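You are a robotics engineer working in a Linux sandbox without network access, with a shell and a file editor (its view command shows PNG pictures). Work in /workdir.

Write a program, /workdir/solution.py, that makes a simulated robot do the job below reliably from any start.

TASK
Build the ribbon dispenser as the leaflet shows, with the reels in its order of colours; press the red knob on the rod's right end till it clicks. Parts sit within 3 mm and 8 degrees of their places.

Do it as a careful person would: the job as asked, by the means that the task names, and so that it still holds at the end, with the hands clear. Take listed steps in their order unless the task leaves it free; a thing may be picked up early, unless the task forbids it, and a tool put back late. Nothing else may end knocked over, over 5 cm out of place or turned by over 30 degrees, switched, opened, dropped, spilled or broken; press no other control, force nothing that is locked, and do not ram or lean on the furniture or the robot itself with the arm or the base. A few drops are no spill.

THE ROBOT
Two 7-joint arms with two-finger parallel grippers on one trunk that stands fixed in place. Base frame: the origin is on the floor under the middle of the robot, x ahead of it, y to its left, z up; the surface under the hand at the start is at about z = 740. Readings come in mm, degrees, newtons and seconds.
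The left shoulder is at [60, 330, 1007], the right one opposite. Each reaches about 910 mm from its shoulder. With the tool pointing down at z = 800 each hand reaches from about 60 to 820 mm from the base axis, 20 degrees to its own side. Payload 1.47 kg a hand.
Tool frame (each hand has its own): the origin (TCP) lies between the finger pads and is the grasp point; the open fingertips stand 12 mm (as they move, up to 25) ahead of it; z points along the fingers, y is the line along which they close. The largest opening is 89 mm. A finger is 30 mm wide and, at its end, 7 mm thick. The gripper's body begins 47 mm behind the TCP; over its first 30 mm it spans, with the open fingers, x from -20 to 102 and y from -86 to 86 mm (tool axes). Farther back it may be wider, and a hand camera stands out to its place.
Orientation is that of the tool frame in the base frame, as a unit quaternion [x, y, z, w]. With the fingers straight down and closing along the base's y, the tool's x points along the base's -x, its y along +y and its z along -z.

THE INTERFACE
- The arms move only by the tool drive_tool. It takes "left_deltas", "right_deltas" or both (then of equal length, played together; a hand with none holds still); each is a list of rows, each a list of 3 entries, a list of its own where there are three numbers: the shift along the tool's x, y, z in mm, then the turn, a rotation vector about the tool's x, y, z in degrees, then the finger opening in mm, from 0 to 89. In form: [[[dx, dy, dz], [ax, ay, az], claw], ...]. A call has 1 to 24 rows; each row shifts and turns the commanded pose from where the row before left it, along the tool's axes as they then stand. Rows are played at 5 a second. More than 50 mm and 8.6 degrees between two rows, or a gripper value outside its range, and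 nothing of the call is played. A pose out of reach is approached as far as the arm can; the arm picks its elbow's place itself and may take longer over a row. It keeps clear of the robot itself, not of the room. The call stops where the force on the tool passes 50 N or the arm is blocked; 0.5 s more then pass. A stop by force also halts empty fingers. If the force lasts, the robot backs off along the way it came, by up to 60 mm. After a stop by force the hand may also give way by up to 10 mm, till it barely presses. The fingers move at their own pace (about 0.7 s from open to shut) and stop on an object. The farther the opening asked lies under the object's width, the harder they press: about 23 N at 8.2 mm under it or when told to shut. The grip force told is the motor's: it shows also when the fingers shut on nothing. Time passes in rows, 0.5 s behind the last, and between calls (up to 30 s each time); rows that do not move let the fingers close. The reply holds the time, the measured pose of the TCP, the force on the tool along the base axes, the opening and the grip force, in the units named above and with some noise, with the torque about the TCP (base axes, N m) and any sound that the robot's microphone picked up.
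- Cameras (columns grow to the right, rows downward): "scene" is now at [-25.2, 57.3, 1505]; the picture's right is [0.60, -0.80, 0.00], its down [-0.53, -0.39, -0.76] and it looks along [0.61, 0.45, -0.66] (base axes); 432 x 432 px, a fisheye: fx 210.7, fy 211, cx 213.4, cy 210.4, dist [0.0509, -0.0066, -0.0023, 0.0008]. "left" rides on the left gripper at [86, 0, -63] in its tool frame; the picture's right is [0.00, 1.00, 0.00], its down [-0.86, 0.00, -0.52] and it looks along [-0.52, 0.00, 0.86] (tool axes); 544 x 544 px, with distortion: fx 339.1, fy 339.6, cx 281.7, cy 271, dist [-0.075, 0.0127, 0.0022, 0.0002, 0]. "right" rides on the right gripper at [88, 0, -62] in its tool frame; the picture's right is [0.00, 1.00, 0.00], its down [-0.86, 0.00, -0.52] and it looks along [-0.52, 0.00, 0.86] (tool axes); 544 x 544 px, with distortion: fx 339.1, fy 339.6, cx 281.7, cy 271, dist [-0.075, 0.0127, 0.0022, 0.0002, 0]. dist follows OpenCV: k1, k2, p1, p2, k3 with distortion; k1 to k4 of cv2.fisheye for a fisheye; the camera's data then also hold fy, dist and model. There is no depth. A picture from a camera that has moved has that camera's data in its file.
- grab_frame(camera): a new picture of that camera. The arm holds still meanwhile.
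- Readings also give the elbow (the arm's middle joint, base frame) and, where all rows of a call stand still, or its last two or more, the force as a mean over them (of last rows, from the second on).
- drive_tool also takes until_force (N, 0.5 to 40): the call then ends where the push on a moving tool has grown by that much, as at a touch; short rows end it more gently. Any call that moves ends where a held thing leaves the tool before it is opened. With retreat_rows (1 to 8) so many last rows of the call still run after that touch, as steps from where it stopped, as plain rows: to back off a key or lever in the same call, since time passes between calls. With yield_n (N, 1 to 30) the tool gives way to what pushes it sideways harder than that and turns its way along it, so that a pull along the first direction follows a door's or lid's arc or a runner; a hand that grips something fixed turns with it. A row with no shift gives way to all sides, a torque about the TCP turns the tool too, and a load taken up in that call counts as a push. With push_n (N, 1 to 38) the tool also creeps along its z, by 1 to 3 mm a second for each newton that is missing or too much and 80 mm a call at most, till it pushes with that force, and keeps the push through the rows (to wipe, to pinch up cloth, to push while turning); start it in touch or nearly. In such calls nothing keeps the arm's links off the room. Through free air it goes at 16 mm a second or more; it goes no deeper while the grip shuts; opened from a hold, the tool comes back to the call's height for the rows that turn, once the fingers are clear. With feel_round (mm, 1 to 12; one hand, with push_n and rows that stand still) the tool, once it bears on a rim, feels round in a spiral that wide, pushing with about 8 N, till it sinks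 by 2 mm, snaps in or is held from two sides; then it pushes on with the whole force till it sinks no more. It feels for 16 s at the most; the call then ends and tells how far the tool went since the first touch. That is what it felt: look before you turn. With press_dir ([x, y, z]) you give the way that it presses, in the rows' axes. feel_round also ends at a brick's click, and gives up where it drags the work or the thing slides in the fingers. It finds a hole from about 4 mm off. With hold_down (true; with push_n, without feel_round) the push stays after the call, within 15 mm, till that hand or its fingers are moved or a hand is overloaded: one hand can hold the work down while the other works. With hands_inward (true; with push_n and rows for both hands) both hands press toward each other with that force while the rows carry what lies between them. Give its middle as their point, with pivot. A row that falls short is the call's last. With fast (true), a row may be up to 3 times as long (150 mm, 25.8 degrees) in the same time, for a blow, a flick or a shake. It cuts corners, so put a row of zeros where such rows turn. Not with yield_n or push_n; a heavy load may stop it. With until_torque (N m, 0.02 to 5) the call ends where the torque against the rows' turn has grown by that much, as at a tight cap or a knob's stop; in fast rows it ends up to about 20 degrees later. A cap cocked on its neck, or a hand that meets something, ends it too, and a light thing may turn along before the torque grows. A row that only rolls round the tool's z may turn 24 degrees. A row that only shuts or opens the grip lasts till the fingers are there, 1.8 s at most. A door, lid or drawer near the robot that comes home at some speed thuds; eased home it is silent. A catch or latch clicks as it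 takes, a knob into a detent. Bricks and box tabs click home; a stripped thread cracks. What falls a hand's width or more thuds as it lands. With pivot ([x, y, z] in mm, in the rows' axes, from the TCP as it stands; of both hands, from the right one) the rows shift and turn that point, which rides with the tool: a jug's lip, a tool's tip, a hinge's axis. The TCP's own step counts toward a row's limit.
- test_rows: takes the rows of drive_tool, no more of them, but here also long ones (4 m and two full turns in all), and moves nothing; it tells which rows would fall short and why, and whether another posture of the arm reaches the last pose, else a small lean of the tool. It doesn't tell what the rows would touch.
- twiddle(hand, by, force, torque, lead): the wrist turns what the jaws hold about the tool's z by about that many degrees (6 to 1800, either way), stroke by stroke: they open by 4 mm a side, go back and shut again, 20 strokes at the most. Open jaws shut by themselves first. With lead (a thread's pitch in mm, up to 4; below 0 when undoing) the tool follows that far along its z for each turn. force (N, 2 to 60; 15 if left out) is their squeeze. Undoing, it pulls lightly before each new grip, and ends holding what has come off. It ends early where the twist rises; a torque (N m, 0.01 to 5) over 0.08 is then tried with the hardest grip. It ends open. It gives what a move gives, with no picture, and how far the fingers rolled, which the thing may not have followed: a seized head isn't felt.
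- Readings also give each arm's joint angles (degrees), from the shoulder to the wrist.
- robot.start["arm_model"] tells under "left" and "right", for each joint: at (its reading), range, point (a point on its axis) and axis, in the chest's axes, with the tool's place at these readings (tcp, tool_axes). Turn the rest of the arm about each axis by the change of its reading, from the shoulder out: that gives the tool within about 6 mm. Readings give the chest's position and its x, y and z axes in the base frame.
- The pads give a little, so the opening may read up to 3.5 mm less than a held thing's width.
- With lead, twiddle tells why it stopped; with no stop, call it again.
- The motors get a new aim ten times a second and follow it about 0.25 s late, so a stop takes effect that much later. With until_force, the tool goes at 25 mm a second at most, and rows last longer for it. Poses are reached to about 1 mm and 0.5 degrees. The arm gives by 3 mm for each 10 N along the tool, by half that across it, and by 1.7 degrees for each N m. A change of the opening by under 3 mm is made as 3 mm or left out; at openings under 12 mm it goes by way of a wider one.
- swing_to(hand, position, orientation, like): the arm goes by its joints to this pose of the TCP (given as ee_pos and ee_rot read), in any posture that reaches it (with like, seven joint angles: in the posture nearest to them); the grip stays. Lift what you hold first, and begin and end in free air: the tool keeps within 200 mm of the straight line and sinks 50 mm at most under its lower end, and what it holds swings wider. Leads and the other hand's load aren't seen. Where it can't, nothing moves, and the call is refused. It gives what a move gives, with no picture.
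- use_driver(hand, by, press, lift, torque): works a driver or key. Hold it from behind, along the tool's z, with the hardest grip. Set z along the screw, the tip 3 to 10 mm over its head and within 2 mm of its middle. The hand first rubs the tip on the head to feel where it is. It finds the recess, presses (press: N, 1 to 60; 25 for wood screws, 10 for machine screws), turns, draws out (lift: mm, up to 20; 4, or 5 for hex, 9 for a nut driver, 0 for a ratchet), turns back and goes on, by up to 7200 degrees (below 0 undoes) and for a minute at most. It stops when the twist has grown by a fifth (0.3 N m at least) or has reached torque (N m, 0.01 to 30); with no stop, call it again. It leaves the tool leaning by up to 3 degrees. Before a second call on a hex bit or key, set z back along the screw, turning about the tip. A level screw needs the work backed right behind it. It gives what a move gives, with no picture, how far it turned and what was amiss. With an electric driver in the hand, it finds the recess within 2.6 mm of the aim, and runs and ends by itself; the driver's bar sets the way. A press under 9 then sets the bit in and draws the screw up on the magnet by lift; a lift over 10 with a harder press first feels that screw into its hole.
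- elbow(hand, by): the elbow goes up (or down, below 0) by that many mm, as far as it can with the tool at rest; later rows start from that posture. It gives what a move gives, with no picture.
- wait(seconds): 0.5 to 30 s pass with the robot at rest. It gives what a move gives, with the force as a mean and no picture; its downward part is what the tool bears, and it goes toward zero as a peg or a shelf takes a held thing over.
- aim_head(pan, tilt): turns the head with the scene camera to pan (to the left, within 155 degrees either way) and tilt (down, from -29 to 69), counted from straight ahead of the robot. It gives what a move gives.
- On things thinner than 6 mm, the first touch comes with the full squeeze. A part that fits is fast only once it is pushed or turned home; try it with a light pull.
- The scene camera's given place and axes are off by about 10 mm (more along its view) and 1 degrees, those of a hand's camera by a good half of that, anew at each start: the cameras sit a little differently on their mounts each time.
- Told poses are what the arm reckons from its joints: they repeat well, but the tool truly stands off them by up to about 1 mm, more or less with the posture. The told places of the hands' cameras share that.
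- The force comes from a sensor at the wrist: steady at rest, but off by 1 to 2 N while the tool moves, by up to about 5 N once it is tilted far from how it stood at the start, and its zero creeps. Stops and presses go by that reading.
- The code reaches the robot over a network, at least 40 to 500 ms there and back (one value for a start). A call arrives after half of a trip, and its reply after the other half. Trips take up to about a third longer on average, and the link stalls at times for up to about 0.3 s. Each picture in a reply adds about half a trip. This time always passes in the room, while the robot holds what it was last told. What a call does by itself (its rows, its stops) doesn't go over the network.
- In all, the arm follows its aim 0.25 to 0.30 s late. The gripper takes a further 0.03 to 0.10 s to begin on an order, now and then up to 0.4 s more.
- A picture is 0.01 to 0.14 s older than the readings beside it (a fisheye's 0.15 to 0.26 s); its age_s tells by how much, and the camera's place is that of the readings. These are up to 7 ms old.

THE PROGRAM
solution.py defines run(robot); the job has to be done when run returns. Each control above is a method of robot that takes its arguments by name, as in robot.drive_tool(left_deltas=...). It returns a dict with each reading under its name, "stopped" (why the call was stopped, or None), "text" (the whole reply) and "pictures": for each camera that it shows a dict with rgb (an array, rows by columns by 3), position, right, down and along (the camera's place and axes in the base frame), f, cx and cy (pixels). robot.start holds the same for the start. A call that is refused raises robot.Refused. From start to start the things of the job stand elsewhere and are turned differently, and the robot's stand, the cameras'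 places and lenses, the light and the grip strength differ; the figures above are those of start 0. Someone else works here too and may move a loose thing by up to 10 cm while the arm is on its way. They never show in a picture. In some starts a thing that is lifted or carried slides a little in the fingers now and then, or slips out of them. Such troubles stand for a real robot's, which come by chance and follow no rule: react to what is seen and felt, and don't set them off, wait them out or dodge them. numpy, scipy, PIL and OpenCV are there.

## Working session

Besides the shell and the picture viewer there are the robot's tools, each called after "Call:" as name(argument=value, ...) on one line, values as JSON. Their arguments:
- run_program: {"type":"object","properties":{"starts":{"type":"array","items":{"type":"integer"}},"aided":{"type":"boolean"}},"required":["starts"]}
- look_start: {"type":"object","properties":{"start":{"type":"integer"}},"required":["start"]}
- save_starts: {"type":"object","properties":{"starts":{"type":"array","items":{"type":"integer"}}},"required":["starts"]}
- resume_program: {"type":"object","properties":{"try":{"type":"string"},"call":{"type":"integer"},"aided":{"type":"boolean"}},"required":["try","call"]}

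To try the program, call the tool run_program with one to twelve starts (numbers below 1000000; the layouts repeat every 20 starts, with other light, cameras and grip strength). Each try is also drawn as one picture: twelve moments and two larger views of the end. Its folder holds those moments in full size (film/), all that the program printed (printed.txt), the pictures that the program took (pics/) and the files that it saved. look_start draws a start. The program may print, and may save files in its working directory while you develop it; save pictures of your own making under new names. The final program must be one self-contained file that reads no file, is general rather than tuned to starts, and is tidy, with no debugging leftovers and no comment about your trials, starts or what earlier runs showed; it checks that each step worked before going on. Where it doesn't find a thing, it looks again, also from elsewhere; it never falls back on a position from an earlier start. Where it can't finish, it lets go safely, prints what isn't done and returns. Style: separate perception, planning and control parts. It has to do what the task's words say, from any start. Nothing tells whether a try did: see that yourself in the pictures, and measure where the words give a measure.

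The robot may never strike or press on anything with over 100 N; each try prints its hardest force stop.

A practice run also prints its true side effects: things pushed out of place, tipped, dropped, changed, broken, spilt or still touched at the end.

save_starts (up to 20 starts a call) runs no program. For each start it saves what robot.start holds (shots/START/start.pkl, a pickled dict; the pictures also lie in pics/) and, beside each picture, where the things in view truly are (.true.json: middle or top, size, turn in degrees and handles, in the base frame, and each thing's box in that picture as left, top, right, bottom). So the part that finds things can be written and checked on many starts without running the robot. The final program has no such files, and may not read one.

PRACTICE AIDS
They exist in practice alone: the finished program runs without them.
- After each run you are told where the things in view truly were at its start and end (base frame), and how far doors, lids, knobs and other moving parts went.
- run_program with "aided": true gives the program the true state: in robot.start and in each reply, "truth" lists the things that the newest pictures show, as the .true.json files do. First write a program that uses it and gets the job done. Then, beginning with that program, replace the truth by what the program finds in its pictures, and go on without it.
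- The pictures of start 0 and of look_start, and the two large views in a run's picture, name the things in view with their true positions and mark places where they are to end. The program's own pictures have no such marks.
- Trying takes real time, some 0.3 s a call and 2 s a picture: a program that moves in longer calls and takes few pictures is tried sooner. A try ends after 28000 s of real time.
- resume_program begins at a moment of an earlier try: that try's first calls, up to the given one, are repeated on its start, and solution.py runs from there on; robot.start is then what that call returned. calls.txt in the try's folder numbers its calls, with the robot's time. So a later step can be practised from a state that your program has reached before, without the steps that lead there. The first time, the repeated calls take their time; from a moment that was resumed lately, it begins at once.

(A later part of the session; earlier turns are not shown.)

```bash
cd /workdir; cat src/g_job.py; cat src/z_dev.py
```

```text
# ---------------------------------------------------------------------------
# The job
# ---------------------------------------------------------------------------

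ATTEMPTS = 5
HOVER = 70.0                                    # how far back a hand stops to look before it grips
TOOL_SLACK = (0.5, 0.5, 0.5, 0.12, 0.12, 0.12)     # how far a tool may stand off its reading
SURVEY = [("left", (520, 230), 440, 12, 17), ("right", (520, -120), 440, -3, 17),
          ("left", (680, 260), 440, 15, 30), ("right", (680, -60), 400, 0, 30),
          ("left", (600, 520), 440, 25, 25), ("right", (450, -260), 300, -70, 15),
          ("left", (450, 330), 330, 60, 15), ("right", (450, 20), 320, -25, 15),
          ("right", (450, -200), 330, -40, 15), ("left", (480, 100), 280, 35, 25)]
ON_BOARD = {"reel": (1.5, 0.7, 0.5, 0, 2, 2), "divider": (0.5, 0.5, 0.5, 0.7, 2, 1), "cheek": (0.5, 0.5, 0.5, 0.7, 2, 1),
            "rod": (3, 0.7, 0.7, 0, 0.4, 0.4), "knob": (3, 0.7, 0.7, 0, 2, 2), "bar": (2, 0.7, 0.7, 0, 0.4, 0.4)}
# From a part's place on the board: where it waits to be gauged, then the heights where it is lined up, and how well.
PLATE_APPROACH = ((0, 0, 46), 70, ((20, 0.9), (12.5, 0.35)))
APPROACH = {"cheek": PLATE_APPROACH, "divider": PLATE_APPROACH, "reel": ((0, 0, 51), 0, ((45, 0.5),)),
            "bar": ((0, -22, 45), 50, ((13, 0.35),))}
OFFSETS = ((0, 0), (0, 0), (1.2, 0), (-1.2, 0), (0, 1.2), (0, -1.2))    # by which a part that won't go in is tried
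BOARD_FRONT = Box([-92, -45, BOARD_TOP], [92, 0, BOARD_TOP]).lattice(15.0)
BACKSTOP = holds((-ROD_HALF - FINGER_HALF, 0, 0), 14, 0, (0,), (0,))[0][1]      # shut fingers behind the rod's head


class Trouble(Exception):
    """Something that the robot can't put right."""


class Job:
    def __init__(self, robot):
        self.arms, self.scene = Arms(robot), Scene()
        self.planner = Planner(self.scene, self.arms)
        self.tools, self.latest, self.order, self.hold = {}, {}, None, {}

    @property
    def board(self):
        return self.scene.the("board")

    # Moving and looking

    def move(self, hand, goal, opening=None):
        """Takes a hand to the goal by a clear way; the other hand makes room if it has to."""
        opening = self.arms.claw[hand] if opening is None else opening
        for _ in range(3):
            poses, short = self.planner.route(hand, goal, opening)
            if short > 0:
                self.retire(OTHER[hand])
                poses, short = self.planner.route(hand, goal, opening)
            if not poses:
                break
            self.arms.claw[hand] = opening
            if not self.arms.play(hand, poses + poses[-1:]):
                return
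            self.arms.glide(hand, [raised(self.arms.aim[hand], 30)])
        raise Trouble(f"the {hand} hand can't get to where it is needed")

    def retire(self, hand):
        self.arms.play(hand, self.planner.route(hand, self.planner.rest(hand), self.arms.claw[hand])[0])

    def look(self, *hands):
        for hand in HANDS:
            if hand not in self.tools or sum(apart(self.tools[hand][0].pose, self.arms.pose(hand))) > 0.4:
                self.tools[hand] = [Link(self.arms.pose(hand)), Link(np.eye(4), TOOL_SLACK)]
        openings = {hand: self.arms.width(hand) for hand in HANDS}
        for hand in hands:
            self.latest[hand] = View(self.arms.picture(hand), hand, self.scene.mounts[hand], self.scene.lenses[hand],
                                     dict(self.tools), openings)
        return [self.latest[hand] for hand in hands]

    def watch(self, hand, points, yaw, pitch, distance=260):
        """Looks at the points from about this side; the yaw counts from the board's x axis."""
        yaw += yaw_of(self.board.pose())
        wishes = [(abs(a) / 15 + abs(b) / 10 + c / 30, distance + c, yaw + a, pitch + b)
                  for a in range(-45, 46, 15) for b in (-20, -10, 0, 8) for c in (0, 30, 60, 100)]
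        self.move(hand, self.planner.vantage(hand, self.latest[hand], points, wishes), OPEN)
        return self.look(hand)

    def survey(self):
        """Finds the cameras' places, the things, and the order of the colours."""
        scene, views = self.scene, []
        for hand, spot, *where in SURVEY:
            self.move(hand, looking_at([*spot, scene.height], *where), OPEN)
            views += self.look(hand)
        scene.sight_cameras(views)
        for kind in ("board", *SEATS):
            if not scene.find(views, kind):
                raise Trouble(f"the {kind} is not to be seen")
        scene.calibrate(views)
        scene.learn_colours(views)
        scene.find_leaflets(views)
        self.order = scene.read_order(views)
        if not self.order:
            raise Trouble("the leaflet can't be read")
        return views

    def search(self, carrier):
        """Looks over the table for the board or a holder that is no longer where it was."""
        spot = carrier.pose()[:3, 3]
        hand = min(HANDS, key=lambda hand: (self.planner.held_by(hand) is not None, -SIDE[hand] * spot[1]))
        self.retire(OTHER[hand])
        views = []
        for side in (0, 70, -70):
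            toward = bearing(hand, shift(*spot)) + SIDE[hand] * 25
            self.move(hand, looking_at(spot + [0, side, 0], 380, toward, 18), OPEN)
            views += self.look(hand)
            if self.scene.find(views, carrier.kind) and self.scene.follow(views, carrier):
                return
        raise Trouble(f"the {carrier.kind} is not to be seen")

    # Taking and putting

    def take(self, hand, part, choose):
        """Grips a thing and lifts it. choose gives the turn of the thing and the hold on it."""
        arms, grip = self.arms, GRIPS[part.kind]
        for _ in range(ATTEMPTS):
            way, hold = choose()
            if not self.reach(hand, part, way @ hold, grip.opening):
                continue
            start, unladen = arms.aim[hand], arms.force(hand)[2]
            if arms.grip(hand, grip.width):
                seat = part.parent, part.link.pose, part.link.spread
                part.put(hand, inverse(hold), grip.play)
                self.hold[hand] = hold
                if self.draw_out(hand, unladen - grip.weight):
                    return
                arms.glide(hand, [start], step=3)
                part.put(*seat)
            arms.set_claw(hand, grip.opening)
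            arms.glide(hand, [backed(arms.aim[hand], 50)])
        raise Trouble(f"the {part.kind} can't be gripped")

    def reach(self, hand, part, hold, opening):
        """Brings the open fingers to a hold on a thing, looking on the way whether it stays. Tells whether it did."""
        arms, scene = self.arms, self.scene
        carrier = part if part is self.board else part.parent
        tool = part.pose() @ hold
        self.move(hand, backed(tool, HOVER), OPEN)
        for back, leeway in ((self.planner.standoff(part, tool, opening), 12), (3, 5), (0, 3)):
            views, planned = self.look(hand), tool
            seen = scene.follow(views, carrier) and scene.sees(views, part)
            if seen and part.kind == "knob" and back > 3 and scene.shows_bore(views[0], part):
                part.put(carrier, part.link.pose @ HALF_TURN, part.link.spread)
            tool = part.pose() @ hold
            if not seen or sum(apart(tool, planned)) > leeway:
                break
            arms.claw[hand] = opening
            if back > 3:
                blocked = arms.glide(hand, [backed(tool, back)], step=8)
            elif back:
                blocked = arms.feel(hand, backed(tool, back), step=10)
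            else:
                arms.trim(hand, tool, -3 * tool[:3, 2], within=0.5)
                blocked = arms.feel(hand, tool)
                if not blocked:
                    return True
            if blocked:
                break
        arms.glide(hand, [backed(planned, HOVER)])
        if not seen:
            self.search(carrier)
        return False

    def draw_out(self, hand, least_force):
        """Lifts a gripped thing. Stops and says so if it is too heavy, because its holder comes along."""
        for rise in (8, 14):
            self.arms.wiggle(hand, rise * UP, 6)
            if self.arms.force(hand)[2] < least_force - 0.45:
                return False
        return True

    def let_go(self, hand, part, parent, pose, spread):
        self.arms.set_claw(hand, GRIPS[part.kind].release)
        part.put(parent, pose, spread)
        self.arms.glide(hand, [backed(self.arms.aim[hand], 50)], step=12)

    def gauge(self, hand, part, points, yaw):
        """Measures board and held part with both cameras, the free one looking from about this side. Returns what turns
        a wished pose of the part on the board into the tool's pose, or None if they were not both seen."""
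        views = self.watch(OTHER[hand], points, yaw, 55) + self.look(hand)
        if not self.scene.follow(views, self.board):
            self.search(self.board)
            return None
        if not self.scene.gauge(views, part):
            return None
        self.scene.settle(views, [self.board, part] + self.scene.load(self.board), ((2, 2),))
        tools = views[0].tools
        tail = inverse(part.pose(tools)) @ tools[hand][0].pose
        return lambda pose: self.board.pose() @ pose @ tail

    def bring(self, hand, part, waiting, points, yaw):
        """Holds a part at a pose on the board and gauges it there, with these points of the board in view."""
        for aside in (0, 0, -25, 25, 0):
            self.move(hand, self.board.pose() @ waiting @ inverse(part.link.pose))
            tool_for = self.gauge(hand, part, carry(self.board.pose(), points), yaw + aside)
            if tool_for and apart(tool_for(waiting), self.arms.aim[hand])[0] < 15:
                return tool_for
        raise Trouble(f"the {part.kind} is not seen between the fingers")

    def confirm(self, hand, part):
        """Makes sure that a part is seen where it was put."""
        views = self.look(hand)
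        for yaw in (70, 110, None):
            if not self.scene.follow(views, self.board):
                self.search(self.board)
            elif self.scene.sees(views, part):
                return
            if yaw:
                views = self.watch(hand, carry(part.pose(), part.shape.core), yaw, 35)
        raise Trouble(f"the {part.kind} is not seen in its place")

    def set_board(self, views):
        """Turns the board's front to the robot, at a site that leaves room for both hands."""
        board, grip, planner = self.board, GRIPS["board"], self.planner
        site = planner.site(self.scene.bare(views))
        if sum(apart(site, board.pose())) < 1:
            return

        def cost(hand, hold):
            return sum(planner.best_way(hand, pose, grip.ways, hold, grip.opening, [board])[0]
                       for pose in (board.pose(), site))

        hand, hold = min(((hand, hold) for hand in HANDS for _, hold in grip.holds), key=lambda option: cost(*option))
        self.take(hand, board, lambda: (np.eye(4), hold))
        self.move(hand, raised(site, 20) @ hold)
        self.arms.feel(hand, raised(site, -4) @ hold, force=4, step=4)
        self.let_go(hand, board, self.scene.table, inverse(self.scene.table.pose()) @ site, ON_TABLE)
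        self.move(hand, backed(site @ hold, HOVER + 30), OPEN)
        if not self.scene.follow(self.look(hand), board):
            self.search(board)

    def fetch(self, hand, part, place):
        self.take(hand, part, lambda: self.planner.grasp(hand, part, place)[1:])
        return place @ self.planner.place_way(hand, part, place, self.hold[hand])[1]

    def lower_in(self, hand, part, place):
        """Takes a part and lowers it into its place on the board."""
        arms = self.arms
        waiting, side, gates = APPROACH[part.kind]
        place = self.fetch(hand, part, place)
        waiting = shift(*waiting) @ place
        points = np.vstack([carry(waiting, part.shape.core[:60]), carry(place, part.shape.core[:20])])
        for x, y in OFFSETS:
            tool_for = self.bring(hand, part, waiting, points, 90 + side * SIDE[hand])
            target = shift(x + self.leaning(part, place), y) @ place
            for gate, within in gates:
                if arms.feel(hand, tool_for(shift(z=gate) @ target), force=5):
                    break
                arms.trim(hand, tool_for(shift(z=gate) @ target), 3 * UP, within)
            else:
                arms.feel(hand, raised(arms.aim[hand], -gate - 3), step=3)
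            if arms.pose(hand)[2, 3] - tool_for(place)[2, 3] < 2:
                self.let_go(hand, part, self.board, place, ON_BOARD[part.kind])
                return self.confirm(OTHER[hand], part)
            arms.glide(hand, [raised(arms.aim[hand], 20)], step=10)
        raise Trouble(f"the {part.kind} does not go into its place")

    def leaning(self, part, place):
        """How far along the board the tops of the plates on both sides of a reel's place lean."""
        tops = [carry(plate.link.pose, [0, 0, 50])[0] - place[0, 3] for plate in self.scene.load(self.board)
                if plate.kind in ("cheek", "divider") and abs(plate.link.pose[0, 3] - place[0, 3]) < PITCH]
        return np.clip(np.mean(tops), -1.2, 1.2) if part.kind == "reel" else 0.0

    # The steps of the leaflet

    def set_plates(self):
        for kind, slot in (("cheek", 5), ("cheek", 0), ("divider", 1), ("divider", 2), ("divider", 3), ("divider", 4)):
            spare = [part for part in self.scene.all_of(kind) if part.parent is not self.board]
            if not self.filled(SLOTS[slot]):
                self.lower_in("right", min(spare, key=lambda part: part.pose()[0, 3]), SLOTS[slot])

    def set_reels(self):
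        for reel, bay in zip(self.order, BAYS):
            if reel.parent is not self.board:
                self.lower_in("left", reel, bay)

    def thread_rod(self):
        """Pushes the rod in from the left while the other hand watches that the board stays."""
        arms, rod = self.arms, self.scene.the("rod")
        if rod.parent is self.board:
            return
        place, shaft = self.fetch("left", rod, ROD_PLACE), ROD_HALF - ROD_NECK
        waiting = shift(-shaft - 12) @ place
        points = carry(waiting, np.linspace(0, 100, 30)[:, None] * [1, 0, 0] + [0, 0, 5])
        for y, z in OFFSETS:
            tool_for, target = self.bring("left", rod, waiting, points, 90), shift(0, y, z) @ place
            tip, along = carry(rod.link.pose, [ROD_HALF, 0, 0]), self.board.pose()[:3, 0]
            arms.trim("left", tool_for(shift(-shaft - 3) @ target), -3 * along, 0.5, tip)
            self.watch("right", carry(self.board.pose(), BOARD_FRONT), 90, 50)
            if self.push_rod([tool_for(shift(-out) @ target) for out in (163, 132, 101, 70, 39, 8, -1)]):
                self.let_go("left", rod, self.board, place, ON_BOARD["rod"])
                return self.confirm("right", rod)
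            arms.glide("left", [tool_for(waiting)], step=8)
        raise Trouble("the rod does not go through")

    def push_rod(self, strokes):
        """Goes from pose to pose, each a plate farther. Tells whether the rod went in and not the board along."""
        self.scene.follow(self.look("right"), self.board)
        start = self.board.pose()
        for tool in strokes[:-1]:
            self.arms.feel("left", tool, step=6)
            stays = self.scene.follow(self.look("right"), self.board) and apart(start, self.board.pose())[0] < 2.5
            if not stays or apart(tool, self.arms.pose("left"))[0] > 3:
                return False
        self.arms.feel("left", strokes[-1], force=3, step=3)
        return True

    def press_knob(self):
        """Presses the knob on while the other hand's shut fingers back the rod's head."""
        arms, rod, knob = self.arms, self.scene.the("rod"), self.scene.the("knob")
        if knob.parent is self.board:
            return
        place = self.fetch("right", knob, KNOB_PLACE)
        waiting = shift(30) @ place
        points = np.vstack([carry(waiting, circle(-KNOB_HALF - 1, 8)[::4]), carry(ROD_PLACE, circle(ROD_HALF, 5)[::4])])
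        for y, z in OFFSETS:
            tool_for = self.bring("right", knob, waiting, points, 50)
            along = self.board.pose()[:3, 0]
            tip = carry(rod.link.pose, [ROD_HALF, 0, 0])
            target = shift(0, y + tip[1] - place[1, 3], z + tip[2] - place[2, 3]) @ place
            back = self.board.pose() @ ROD_PLACE @ BACKSTOP
            self.move("left", shift(*-12 * along) @ raised(back, 45), 0)
            arms.feel("left", shift(*-12 * along) @ back)
            arms.feel("left", back, force=2, step=3)
            arms.trim("right", tool_for(shift(21) @ target), 3 * along)
            clicked = self.squeeze(tool_for(shift(-14) @ target))
            if clicked:
                self.let_go("right", knob, self.board, place, ON_BOARD["knob"])
            else:
                arms.glide("right", [tool_for(shift(30) @ target)], step=4)
            clear = shift(*-12 * along) @ back
            arms.glide("left", [clear, raised(clear, 50)], step=12)
            if clicked:
                self.watch("left", carry(self.board.pose(), BOARD_FRONT), 70, 45)
                return self.confirm("left", knob)
        raise Trouble("the knob does not click on")

    def squeeze(self, goal):
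        """Pushes the right hand toward the goal, each time harder. Tells whether something clicked."""
        for force in (12, 20, 32):
            self.arms.feel("right", goal, force, step=2)
            if self.arms.heard("click"):
                return True
        return False

    def set_bar(self):
        bar = self.scene.the("bar")
        if bar.parent is not self.board:
            self.lower_in(min(HANDS, key=lambda hand: self.planner.grasp(hand, bar, BAR_PLACE)[0]), bar, BAR_PLACE)

    def filled(self, place):
        return any(apart(part.link.pose, place)[0] < 5 for part in self.scene.load(self.board))

    def build(self):
        self.set_board(self.survey())
        self.set_plates()
        self.set_reels()
        self.thread_rod()
        self.press_knob()
        self.set_bar()
        for hand in HANDS:
            self.retire(hand)


def run(robot):
    job = Job(robot)
    try:
        job.build()
    except (Trouble, Slipped) as trouble:
        print("Not done:", trouble)


# ======================= development only =======================
import pickle, time, base64, zlib, traceback, os
np.set_printoptions(precision=2, suppress=True, linewidth=200)
DEV = dict(calls=0, log=[], job=None, snaps=[], truth=None, t0=time.time())
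def log(*a):
    j = DEV['job']
    DEV['log'].append('[%d %.0f] ' % (DEV['calls'], j.arms.reading['t'] if j else 0) + ' '.join(str(x) for x in a))
def state_of(job):
    S = job.scene; L = lambda l: (l.pose, l.mean, l.spread)
    par = lambda t: t.parent if t.parent in HANDS else -1 if t.parent is S.table else S.things.index(t.parent)
    return dict(things=[(t.kind, par(t), L(t.link), t.colour) for t in S.things], mounts={h: L(S.mounts[h]) for h in HANDS},
                lenses={h: S.lenses[h].error for h in HANDS}, table=L(S.table.link), leaflets=S.leaflets,
                order=[S.things.index(r) for r in job.order] if job.order else None, aim=dict(job.arms.aim), claw=dict(job.arms.claw), holding=dict(job.arms.holding),
                extra={k: copy.deepcopy(v) for k, v in vars(job).items() if k not in ('arms', 'scene', 'planner', 'tools', 'latest', 'order')},
                reading={k: v for k, v in job.arms.reading.items() if k not in ('pictures', 'truth', 'arm_model')})
def restore(job, st):
    S = job.scene
    def setl(l, v): l.pose, l.mean, l.spread = v
    S.things = [Thing(k, None, np.eye(4), (0,) * 6) for k, *_ in st['things']]
    for t, (k, p, l, c) in zip(S.things, st['things']):
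        t.parent = p if p in HANDS else S.table if p == -1 else S.things[p]; setl(t.link, l); t.colour = c
    for h in HANDS: setl(S.mounts[h], st['mounts'][h]); S.lenses[h].error = st['lenses'][h]
    setl(S.table.link, st['table']); S.leaflets = st['leaflets']
    job.order = [S.things[i] for i in st['order']] if st['order'] else None
    job.arms.aim, job.arms.claw = dict(st['aim']), dict(st['claw'])
    vars(job).update(st['extra']); job.arms.holding = dict(st.get('holding', {}))
class Rec:
    def __init__(s, robot): s.r = robot; s.start = robot.start; s.Refused = robot.Refused
    def __getattr__(s, name):
        def call(**kw):
            DEV['calls'] += 1
            out = getattr(s.r, name)(**kw)
            if out.get('truth'): DEV['truth'] = out['truth']
            return out
        return call
def _wrap(cls, name, after=None, before=None):
    f = getattr(cls, name)
    def g(self, *a, **k):
        if before: before(self, *a, **k)
        out = f(self, *a, **k)
        if after: after(self, out, *a, **k)
        return out
    setattr(cls, name, g)
KNOWN = ('t:', 'left', 'right', 'chest', 'head pan')
def _played(A, out, hand, poses, **o):
    if not poses: return
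    e = untwist(inverse(poses[-1]) @ A.pose(hand)); e[:3] = A.pose(hand)[:3, 3] - poses[-1][:3, 3]
    extra = [l for l in A.reading['text'].split('\n') if not l.startswith(KNOWN) and not l.startswith('stopped')]
    log(' ', hand[0], len(poses), o or '', 'p', A.pose(hand)[:3, 3].round(1), 'e', e.round(1), 'F', A.force(hand), 'w', A.width(hand), 'STOP ' + out[:70] if out else '', *extra)
_wrap(Arms, 'play', _played)
_ch = Arms.check_holds
def _chk(A):
    try: _ch(A)
    except Slipped as e:
        log('SLIPPED', e.hand, A.pose(e.hand)[:3, 3].round(), A.reading['stopped']); raise
Arms.check_holds = _chk
def _looked(job, out, *hands):
    n = DEV['calls'] - len(hands)
    for v in out: n += 1; v.n = n
    DEV['snaps'].append(dict(call=DEV['calls'], state=state_of(job), truth=DEV['truth'], views=[dict(n=v.n, hand=v.hand, pic={k: x for k, x in v.picture.items() if k != 'rgb'}, openings=v.openings, tools={h: [l.pose for l in c] for h, c in v.tools.items()}) for v in out]))
_wrap(Job, 'look', _looked)
def _ns(views): return [v.n for v in views]
def _pp(p): return '%s yaw %.1f' % (p[:3, 3].round(1), yaw_of(p))
_wrap(Scene, 'follow', lambda S, out, views, c: log('follow', _ns(views), c.kind, out, _pp(c.pose()), 'moved', c.link.strayed()[[0, 1, 5]], 'agree %.2f' % agreement(traces_of(views, [c] + S.load(c), S.things)), 'slack', *[views[0].tools[v.hand][1].strayed() for v in views]))
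_wrap(Scene, 'gauge', lambda S, out, views, p: log('gauge', _ns(views), p.kind, out, untwist(DEV['job'].hold[p.parent] @ p.link.pose), 'agree', *['%.2f' % agreement(traces_of([v], [p], S.things)) for v in views]))
_wrap(Scene, 'sees', lambda S, out, views, p: log('sees', _ns(views), p.kind, out, p.link.strayed(), 'agree %.2f' % agreement(traces_of(views, [p], S.things))))
_wrap(Scene, 'find', lambda S, out, views, k: log('find', k, out, _pp(S.the(k).pose()) if out else ''))
_wrap(Scene, 'shows_bore', lambda S, out, v, k: log('bore', v.n, out))
_wrap(Planner, 'site', lambda P, out, *a: log('site', _pp(out)))
_wrap(Planner, 'grasp', lambda P, out, h, p, pl: log('grasp', h, p.kind, 'cost %.1f' % out[0], 'way', untwist(out[1])[3:].round(), 'hold', untwist(out[2] @ inverse(FINGERS_DOWN))[3:].round()))
_wrap(Planner, 'route', lambda P, out, h, *a: out[1] and log('route', h, 'short', out[1]))
def _step(name):
    def before(job, *a, **k):
        log('==', name, *[x.kind for x in a if isinstance(x, Thing)], 'real %.0f cpu %.0f' % (time.time() - DEV['t0'], time.process_time()))
        DEV.setdefault('marks', {})[DEV['calls']] = (name, state_of(job))
    if hasattr(Job, name): _wrap(Job, name, before=before)
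for _n in ('set_board', 'lower_in', 'thread_rod', 'press_knob', 'search', 'inspect', 'recover', 'give_up'): _step(_n)
_init = Job.__init__
def _new(job, robot):
    _init(job, robot); DEV['job'] = job
    if RESUME:
        DEV['calls'], st = pickle.loads(zlib.decompress(base64.b64decode(RESUME)))
        restore(job, st); job.arms.reading = st['reading']
        for h in HANDS: job.latest[h] = View(dict(st['pics'][h], rgb=np.zeros((544, 544, 3), np.uint8)), h, job.scene.mounts[h], job.scene.lenses[h], {g: [Link()] for g in HANDS}, {})
        job.survey = lambda: None; job.set_board = lambda *a: None
Job.__init__ = _new
_run = run
def run(robot):
    try: _run(Rec(robot))
    except Exception: print(traceback.format_exc()[-900:])
    finally:
        log('end real %.0f cpu %.0f' % (time.time() - DEV['t0'], time.process_time()))
        DEV.setdefault('marks', {})[DEV['calls']] = ('end', state_of(DEV['job']))
        open('log.txt', 'w').write('\n'.join(DEV['log']) + '\n')
        pickle.dump(dict(snaps=DEV['snaps'], marks=DEV['marks']), open('snaps.pkl', 'wb'))
        print(DEV['log'][-1])
```

```bash
cd /workdir; cat dev/build.py dev/lg.sh dev/snap.py dev/t6.py dev/t7.py; cat solution.py | head -80; ls runs; ls shots
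```

```text
"""build.py [final] | [RUN CALL] [extra.py]"""
import sys,glob,pickle,zlib,base64
a=sys.argv[1:]
src=''.join(open(f).read() for f in sorted(glob.glob('/workdir/src/[a-y]_*.py')))
if a[:1]!=['final']:
    extra=open(a.pop()).read() if a and a[-1].endswith('.py') else ''
    res=None
    if a:
        d=pickle.load(open(glob.glob(f'/workdir/runs/{a[0]}*/snaps.pkl')[0],'rb')); st=d['marks'][int(a[1])][1]
        st['pics']={v['hand']:v['pic'] for s in d['snaps'] for v in s['views']}
        res=base64.b64encode(zlib.compress(pickle.dumps((int(a[1]),st)))).decode()
    src+='\nRESUME=%r\n'%res+open('/workdir/src/z_dev.py').read()+'\n'+extra
open('/workdir/solution.py','w').write(src)
compile(src,'s','exec')
#!/bin/bash
# lg.sh run from to
awk -v a=$2 -v b=$3 '{n=substr($1,2)+0; if(n>=a&&n<=b)print}' /workdir/runs/$1*/log.txt | sed 's/STOP stopped in row/STOP row/; s/(.* hand): the force on.*much//; s/{.until_force.: /f/; s/ slack.*//; s/  */ /g; s/\[ /[/g' | cut -c1-170
exec(open('/workdir/dev/lib.py').read())
_z=open('/workdir/src/z_dev.py').read()
exec(_z[_z.index('def restore'):_z.index('class Rec')])
class Fake:
    def __init__(s,r): s.start=r
_cache={}
def snaps(run):
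    d=glob.glob(f'/workdir/runs/{run}*/snaps.pkl')[0]
    if d not in _cache: _cache[d]=pickle.load(open(d,'rb'))
    return os.path.dirname(d),_cache[d]
def picfile(d,D,n):
    ns=[v['n'] for s in D['snaps'] for v in s['views']]
    fs=sorted((f for f in glob.glob(d+'/pics/*.png') if 'scene' not in f),key=lambda f:int(os.path.basename(f).split('_')[0]))
    return fs[len(fs)-len(ns)+ns.index(n)]
def load(run,*calls):
    """Job in the state of the last of these looks, with their views."""
    d,D=snaps(run); sn=[s for s in D['snaps'] if any(v['n'] in calls for v in s['views'])]
    st=sn[-1]['state']; J=Job(Fake(st['reading'])); restore(J,st); views=[]; made={}
    for s in sn:
        for v in s['views']:
            if v['n'] not in calls: continue
            rgb=np.array(Image.open(picfile(d,D,v['n'])).convert('RGB'))
            tools={h:made.setdefault((h,c[0].tobytes()),[Link(c[0]),Link(np.eye(4),TOOL_SLACK)]) for h,c in v['tools'].items()}
            w=View(dict(v['pic'],rgb=rgb),v['hand'],J.scene.mounts[v['hand']],J.scene.lenses[v['hand']],tools,v['openings']); w.n=v['n']; views.append(w); J.latest[w.hand]=w
    J.truth=sn[-1]['truth']
    return J,views
def show(J,views,things=None,centre=None,r=130,sc=3,cols=None,out='/workdir/pics/a.png',raw=False):
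    S=J.scene; tr=traces_of(views,things or S.things,S.things); ims=[]
    for v in views:
        for t in ([[],tr] if raw else [tr]):
            im=draw(v,t,sc,rot=False)
            if centre is not None:
                c=np.clip(v.project(np.array([centre]))[0],r,544-r).astype(int); im=im[(c[1]-r)*sc:(c[1]+r)*sc,(c[0]-r)*sc:(c[0]+r)*sc]
            ims.append(im[::-1,::-1])
    tile(ims,cols or min(len(ims),2),out)
exec(open('/workdir/dev/lib.py').read())
def survey(s,names=('l0','r0','l1','r1','l2','r2','l3','r3')):
    S=Scene(); views=[]
    for n in names:
        d=pickle.load(open(f'data/s{s}/{n}.pkl','rb')); r=d['reply']; h=d['hand']
        views.append(View(d['pic'],h,S.mounts[h],S.lenses[h],{g:[Link(toolpose(r,g)),Link(np.eye(4),[.4]*3+[.1]*3)] for g in HANDS},{g:r[g+'_gripper_width'] for g in HANDS}))
    return S,views
NAME={'board':'dispenser board','reel':'ribbon reel','divider':'reel divider','cheek':'end cheek','rod':'reel rod','knob':'rod knob','bar':'guide bar'}
if __name__=='__main__':
  for s in map(int,sys.argv[1:]):
    t0=time.time(); S,views=survey(s); S.sight_cameras(views); ok=[S.find(views,k) for k in('board',*SEATS)]; t1=time.time()
    sh=S.calibrate(views); t2=time.time(); S.learn_colours(views); S.find_leaflets(views); order=S.read_order(views); T=truth_of(s); E=[]
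    for th in S.things:
        if th.kind in NAME:
            c=carry(th.pose(),th.shape.middle); d=min((np.array(t['centre'])-c for t in T if t['name']==NAME[th.kind]),key=np.linalg.norm,default=np.full(3,9.)); E.append(d)
    E=np.array(E); tb=[t for t in T if t['name']=='dispenser board'][0]; lf=[t for t in T if t['name']=='dispenser leaflet']
    print(s,all(ok),'t %.0f %.0f %.0f'%(t1-t0,t2-t1,time.time()-t2),'tab %.2f'%S.height,'mean',E.mean(0),'max',np.abs(E).max(0),'yaw %.1f'%wrap(yaw_of(S.the('board').pose())-tb['yaw']),'min',*['%s %.2f'%(k.kind,v) for k,v in sorted(sh.items(),key=lambda e:e[1])[:2]],[int(r.colour) for r in order] if order else None)
    if os.environ.get('V'):
      for h in HANDS: print(h,S.mounts[h].strayed(),S.lenses[h].error)
      for v in views: print(v.hand,v.tools[v.hand][1].strayed())
      print(E.T)
    pickle.dump((S.mounts,S.lenses),open(f'data/cal{s}.pkl','wb'))
  tr=traces_of(views,S.things+S.fingers,S.things); tile([draw(v,tr,1.0 if 0 else 1) for v in views],4)
# offline planning check with a kinematic fake robot
exec(open('/workdir/dev/t6.py').read().split("if __name__")[0])
class Fake:
    def __init__(s,r): s.start=r
for s in map(int,sys.argv[1:]):
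    f=f'data/scene{s}.pkl'
    S,views=survey(s); S.sight_cameras(views); ok=[S.find(views,k) for k in('board',*SEATS)]
    S.calibrate(views); S.learn_colours(views); S.find_leaflets(views); order=S.read_order(views)
    J=Job(Fake(pickle.load(open(f'data/s{s}/r3.pkl','rb'))['reply'])); J.scene=S; P=J.planner=Planner(S,J.arms)
    t0=time.time(); b=S.the('board'); here=b.pose(); site=P.site(S.bare(views)); t1=time.time()
    g=GRIPS['board']
    cs=[(round(sum(P.best_way(h,p,g.ways,hold,g.opening,[b])[0] for p in (here,site)),1),h[0]) for h in HANDS for _,hold in g.holds]
    b.link.pose=inverse(S.table.pose())@site
    out=[]
    for k,h,pl in (('cheek','right',SLOTS[0]),('cheek','right',SLOTS[5]),('divider','right',SLOTS[1]),('reel','left',BAYS[4]),('reel','left',BAYS[0]),('rod','left',ROD_PLACE),('knob','right',KNOB_PLACE),('bar','left',BAR_PLACE),('bar','right',BAR_PLACE)):
        out.append('%s %.1f'%(k[:3],max(P.grasp(h,p,pl)[0] for p in S.all_of(k))))
        if k=='rod': S.things.remove(S.the('rod'))
    print(s,here[:2,3].round(),round(yaw_of(here)),'->',site[:2,3].round(),round(yaw_of(site)),'t %.0f %.0f'%(t1-t0,time.time()-t1),min(cs),*out,flush=True)
import numpy as np
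KNOWN=('t:','left','right','chest','head pan')
def pr(n,r):
    print(n,'t',r['t'],'L',r['left_ee_pos'],r['left_force'],'R',r['right_ee_pos'],r['right_force'],r['right_gripper_width'],(r['stopped'] or '')[:20],[l for l in r['text'].split('\n') if not l.startswith(KNOWN) and not l.startswith('stopped')])
def tr(robot,c='right'):
    r=robot.grab_frame(camera=c); print('   ',[(t['name'][-5:],t['centre']) for t in r['truth'] if t['name'] in('reel rod','rod knob','dispenser board','end cheek')])
def run(robot):
    Z=[[0,0,0],[0,0,0],0]; N=[0,0,0]
    r=robot.drive_tool(right_deltas=[[[-2,0,0],N,0]]*20,until_force=5); pr('touch',r); tr(robot)
    r=robot.drive_tool(right_deltas=[[N,N,36]]*4+[[[8.5,0,0],N,36]]*3+[[N,N,0]]*4+[[[0,0,4],N,0]]*2+[Z]); pr('behind',r); tr(robot)
    r=robot.drive_tool(right_deltas=[[[-2,0,0],N,0]]*8,until_force=3); pr('touch',r); tr(robot)
    for f in (8,12,14,16,18,20,24,28,32,36):
        r=robot.drive_tool(left_deltas=[Z]*6,right_deltas=[Z]*6,push_n=f,hands_inward=True,pivot=[-100,0,0]); pr('in%d'%f,r)
        if 'heard' in r['text'].lower(): break
    tr(robot)
    for k in range(4):
        r=robot.drive_tool(left_deltas=[[[3,0,0],N,0]]*2+[Z],right_deltas=[[[3,0,0],N,0]]*2+[Z]); pr('out',r)
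    r=robot.drive_tool(right_deltas=[[[0,0,-15],N,0]]*4+[[N,N,89]]*3,left_deltas=[[[0,0,-15],N,0]]*4+[[N,N,89]]*3); pr('up',r)
    tr(robot);tr(robot,'left')
002_start0
003_start0
004_start3
005_start1
006_start1
007_start0
007_start1
007_start2
007_start3
007_start4
007_start5
007_start6
007_start7
007_start8
007_start9
008_start10
008_start11
008_start12
008_start13
008_start14
008_start15
008_start16
008_start17
008_start18
008_start19
009_start0
010_start0
010_start1
010_start2
010_start3
011_start4
011_start5
011_start6
011_start7
012_start4
013_start4
0
1
10
11
12
13
14
15
16
17
18
19
2
3
4
5
6
7
8
9
```

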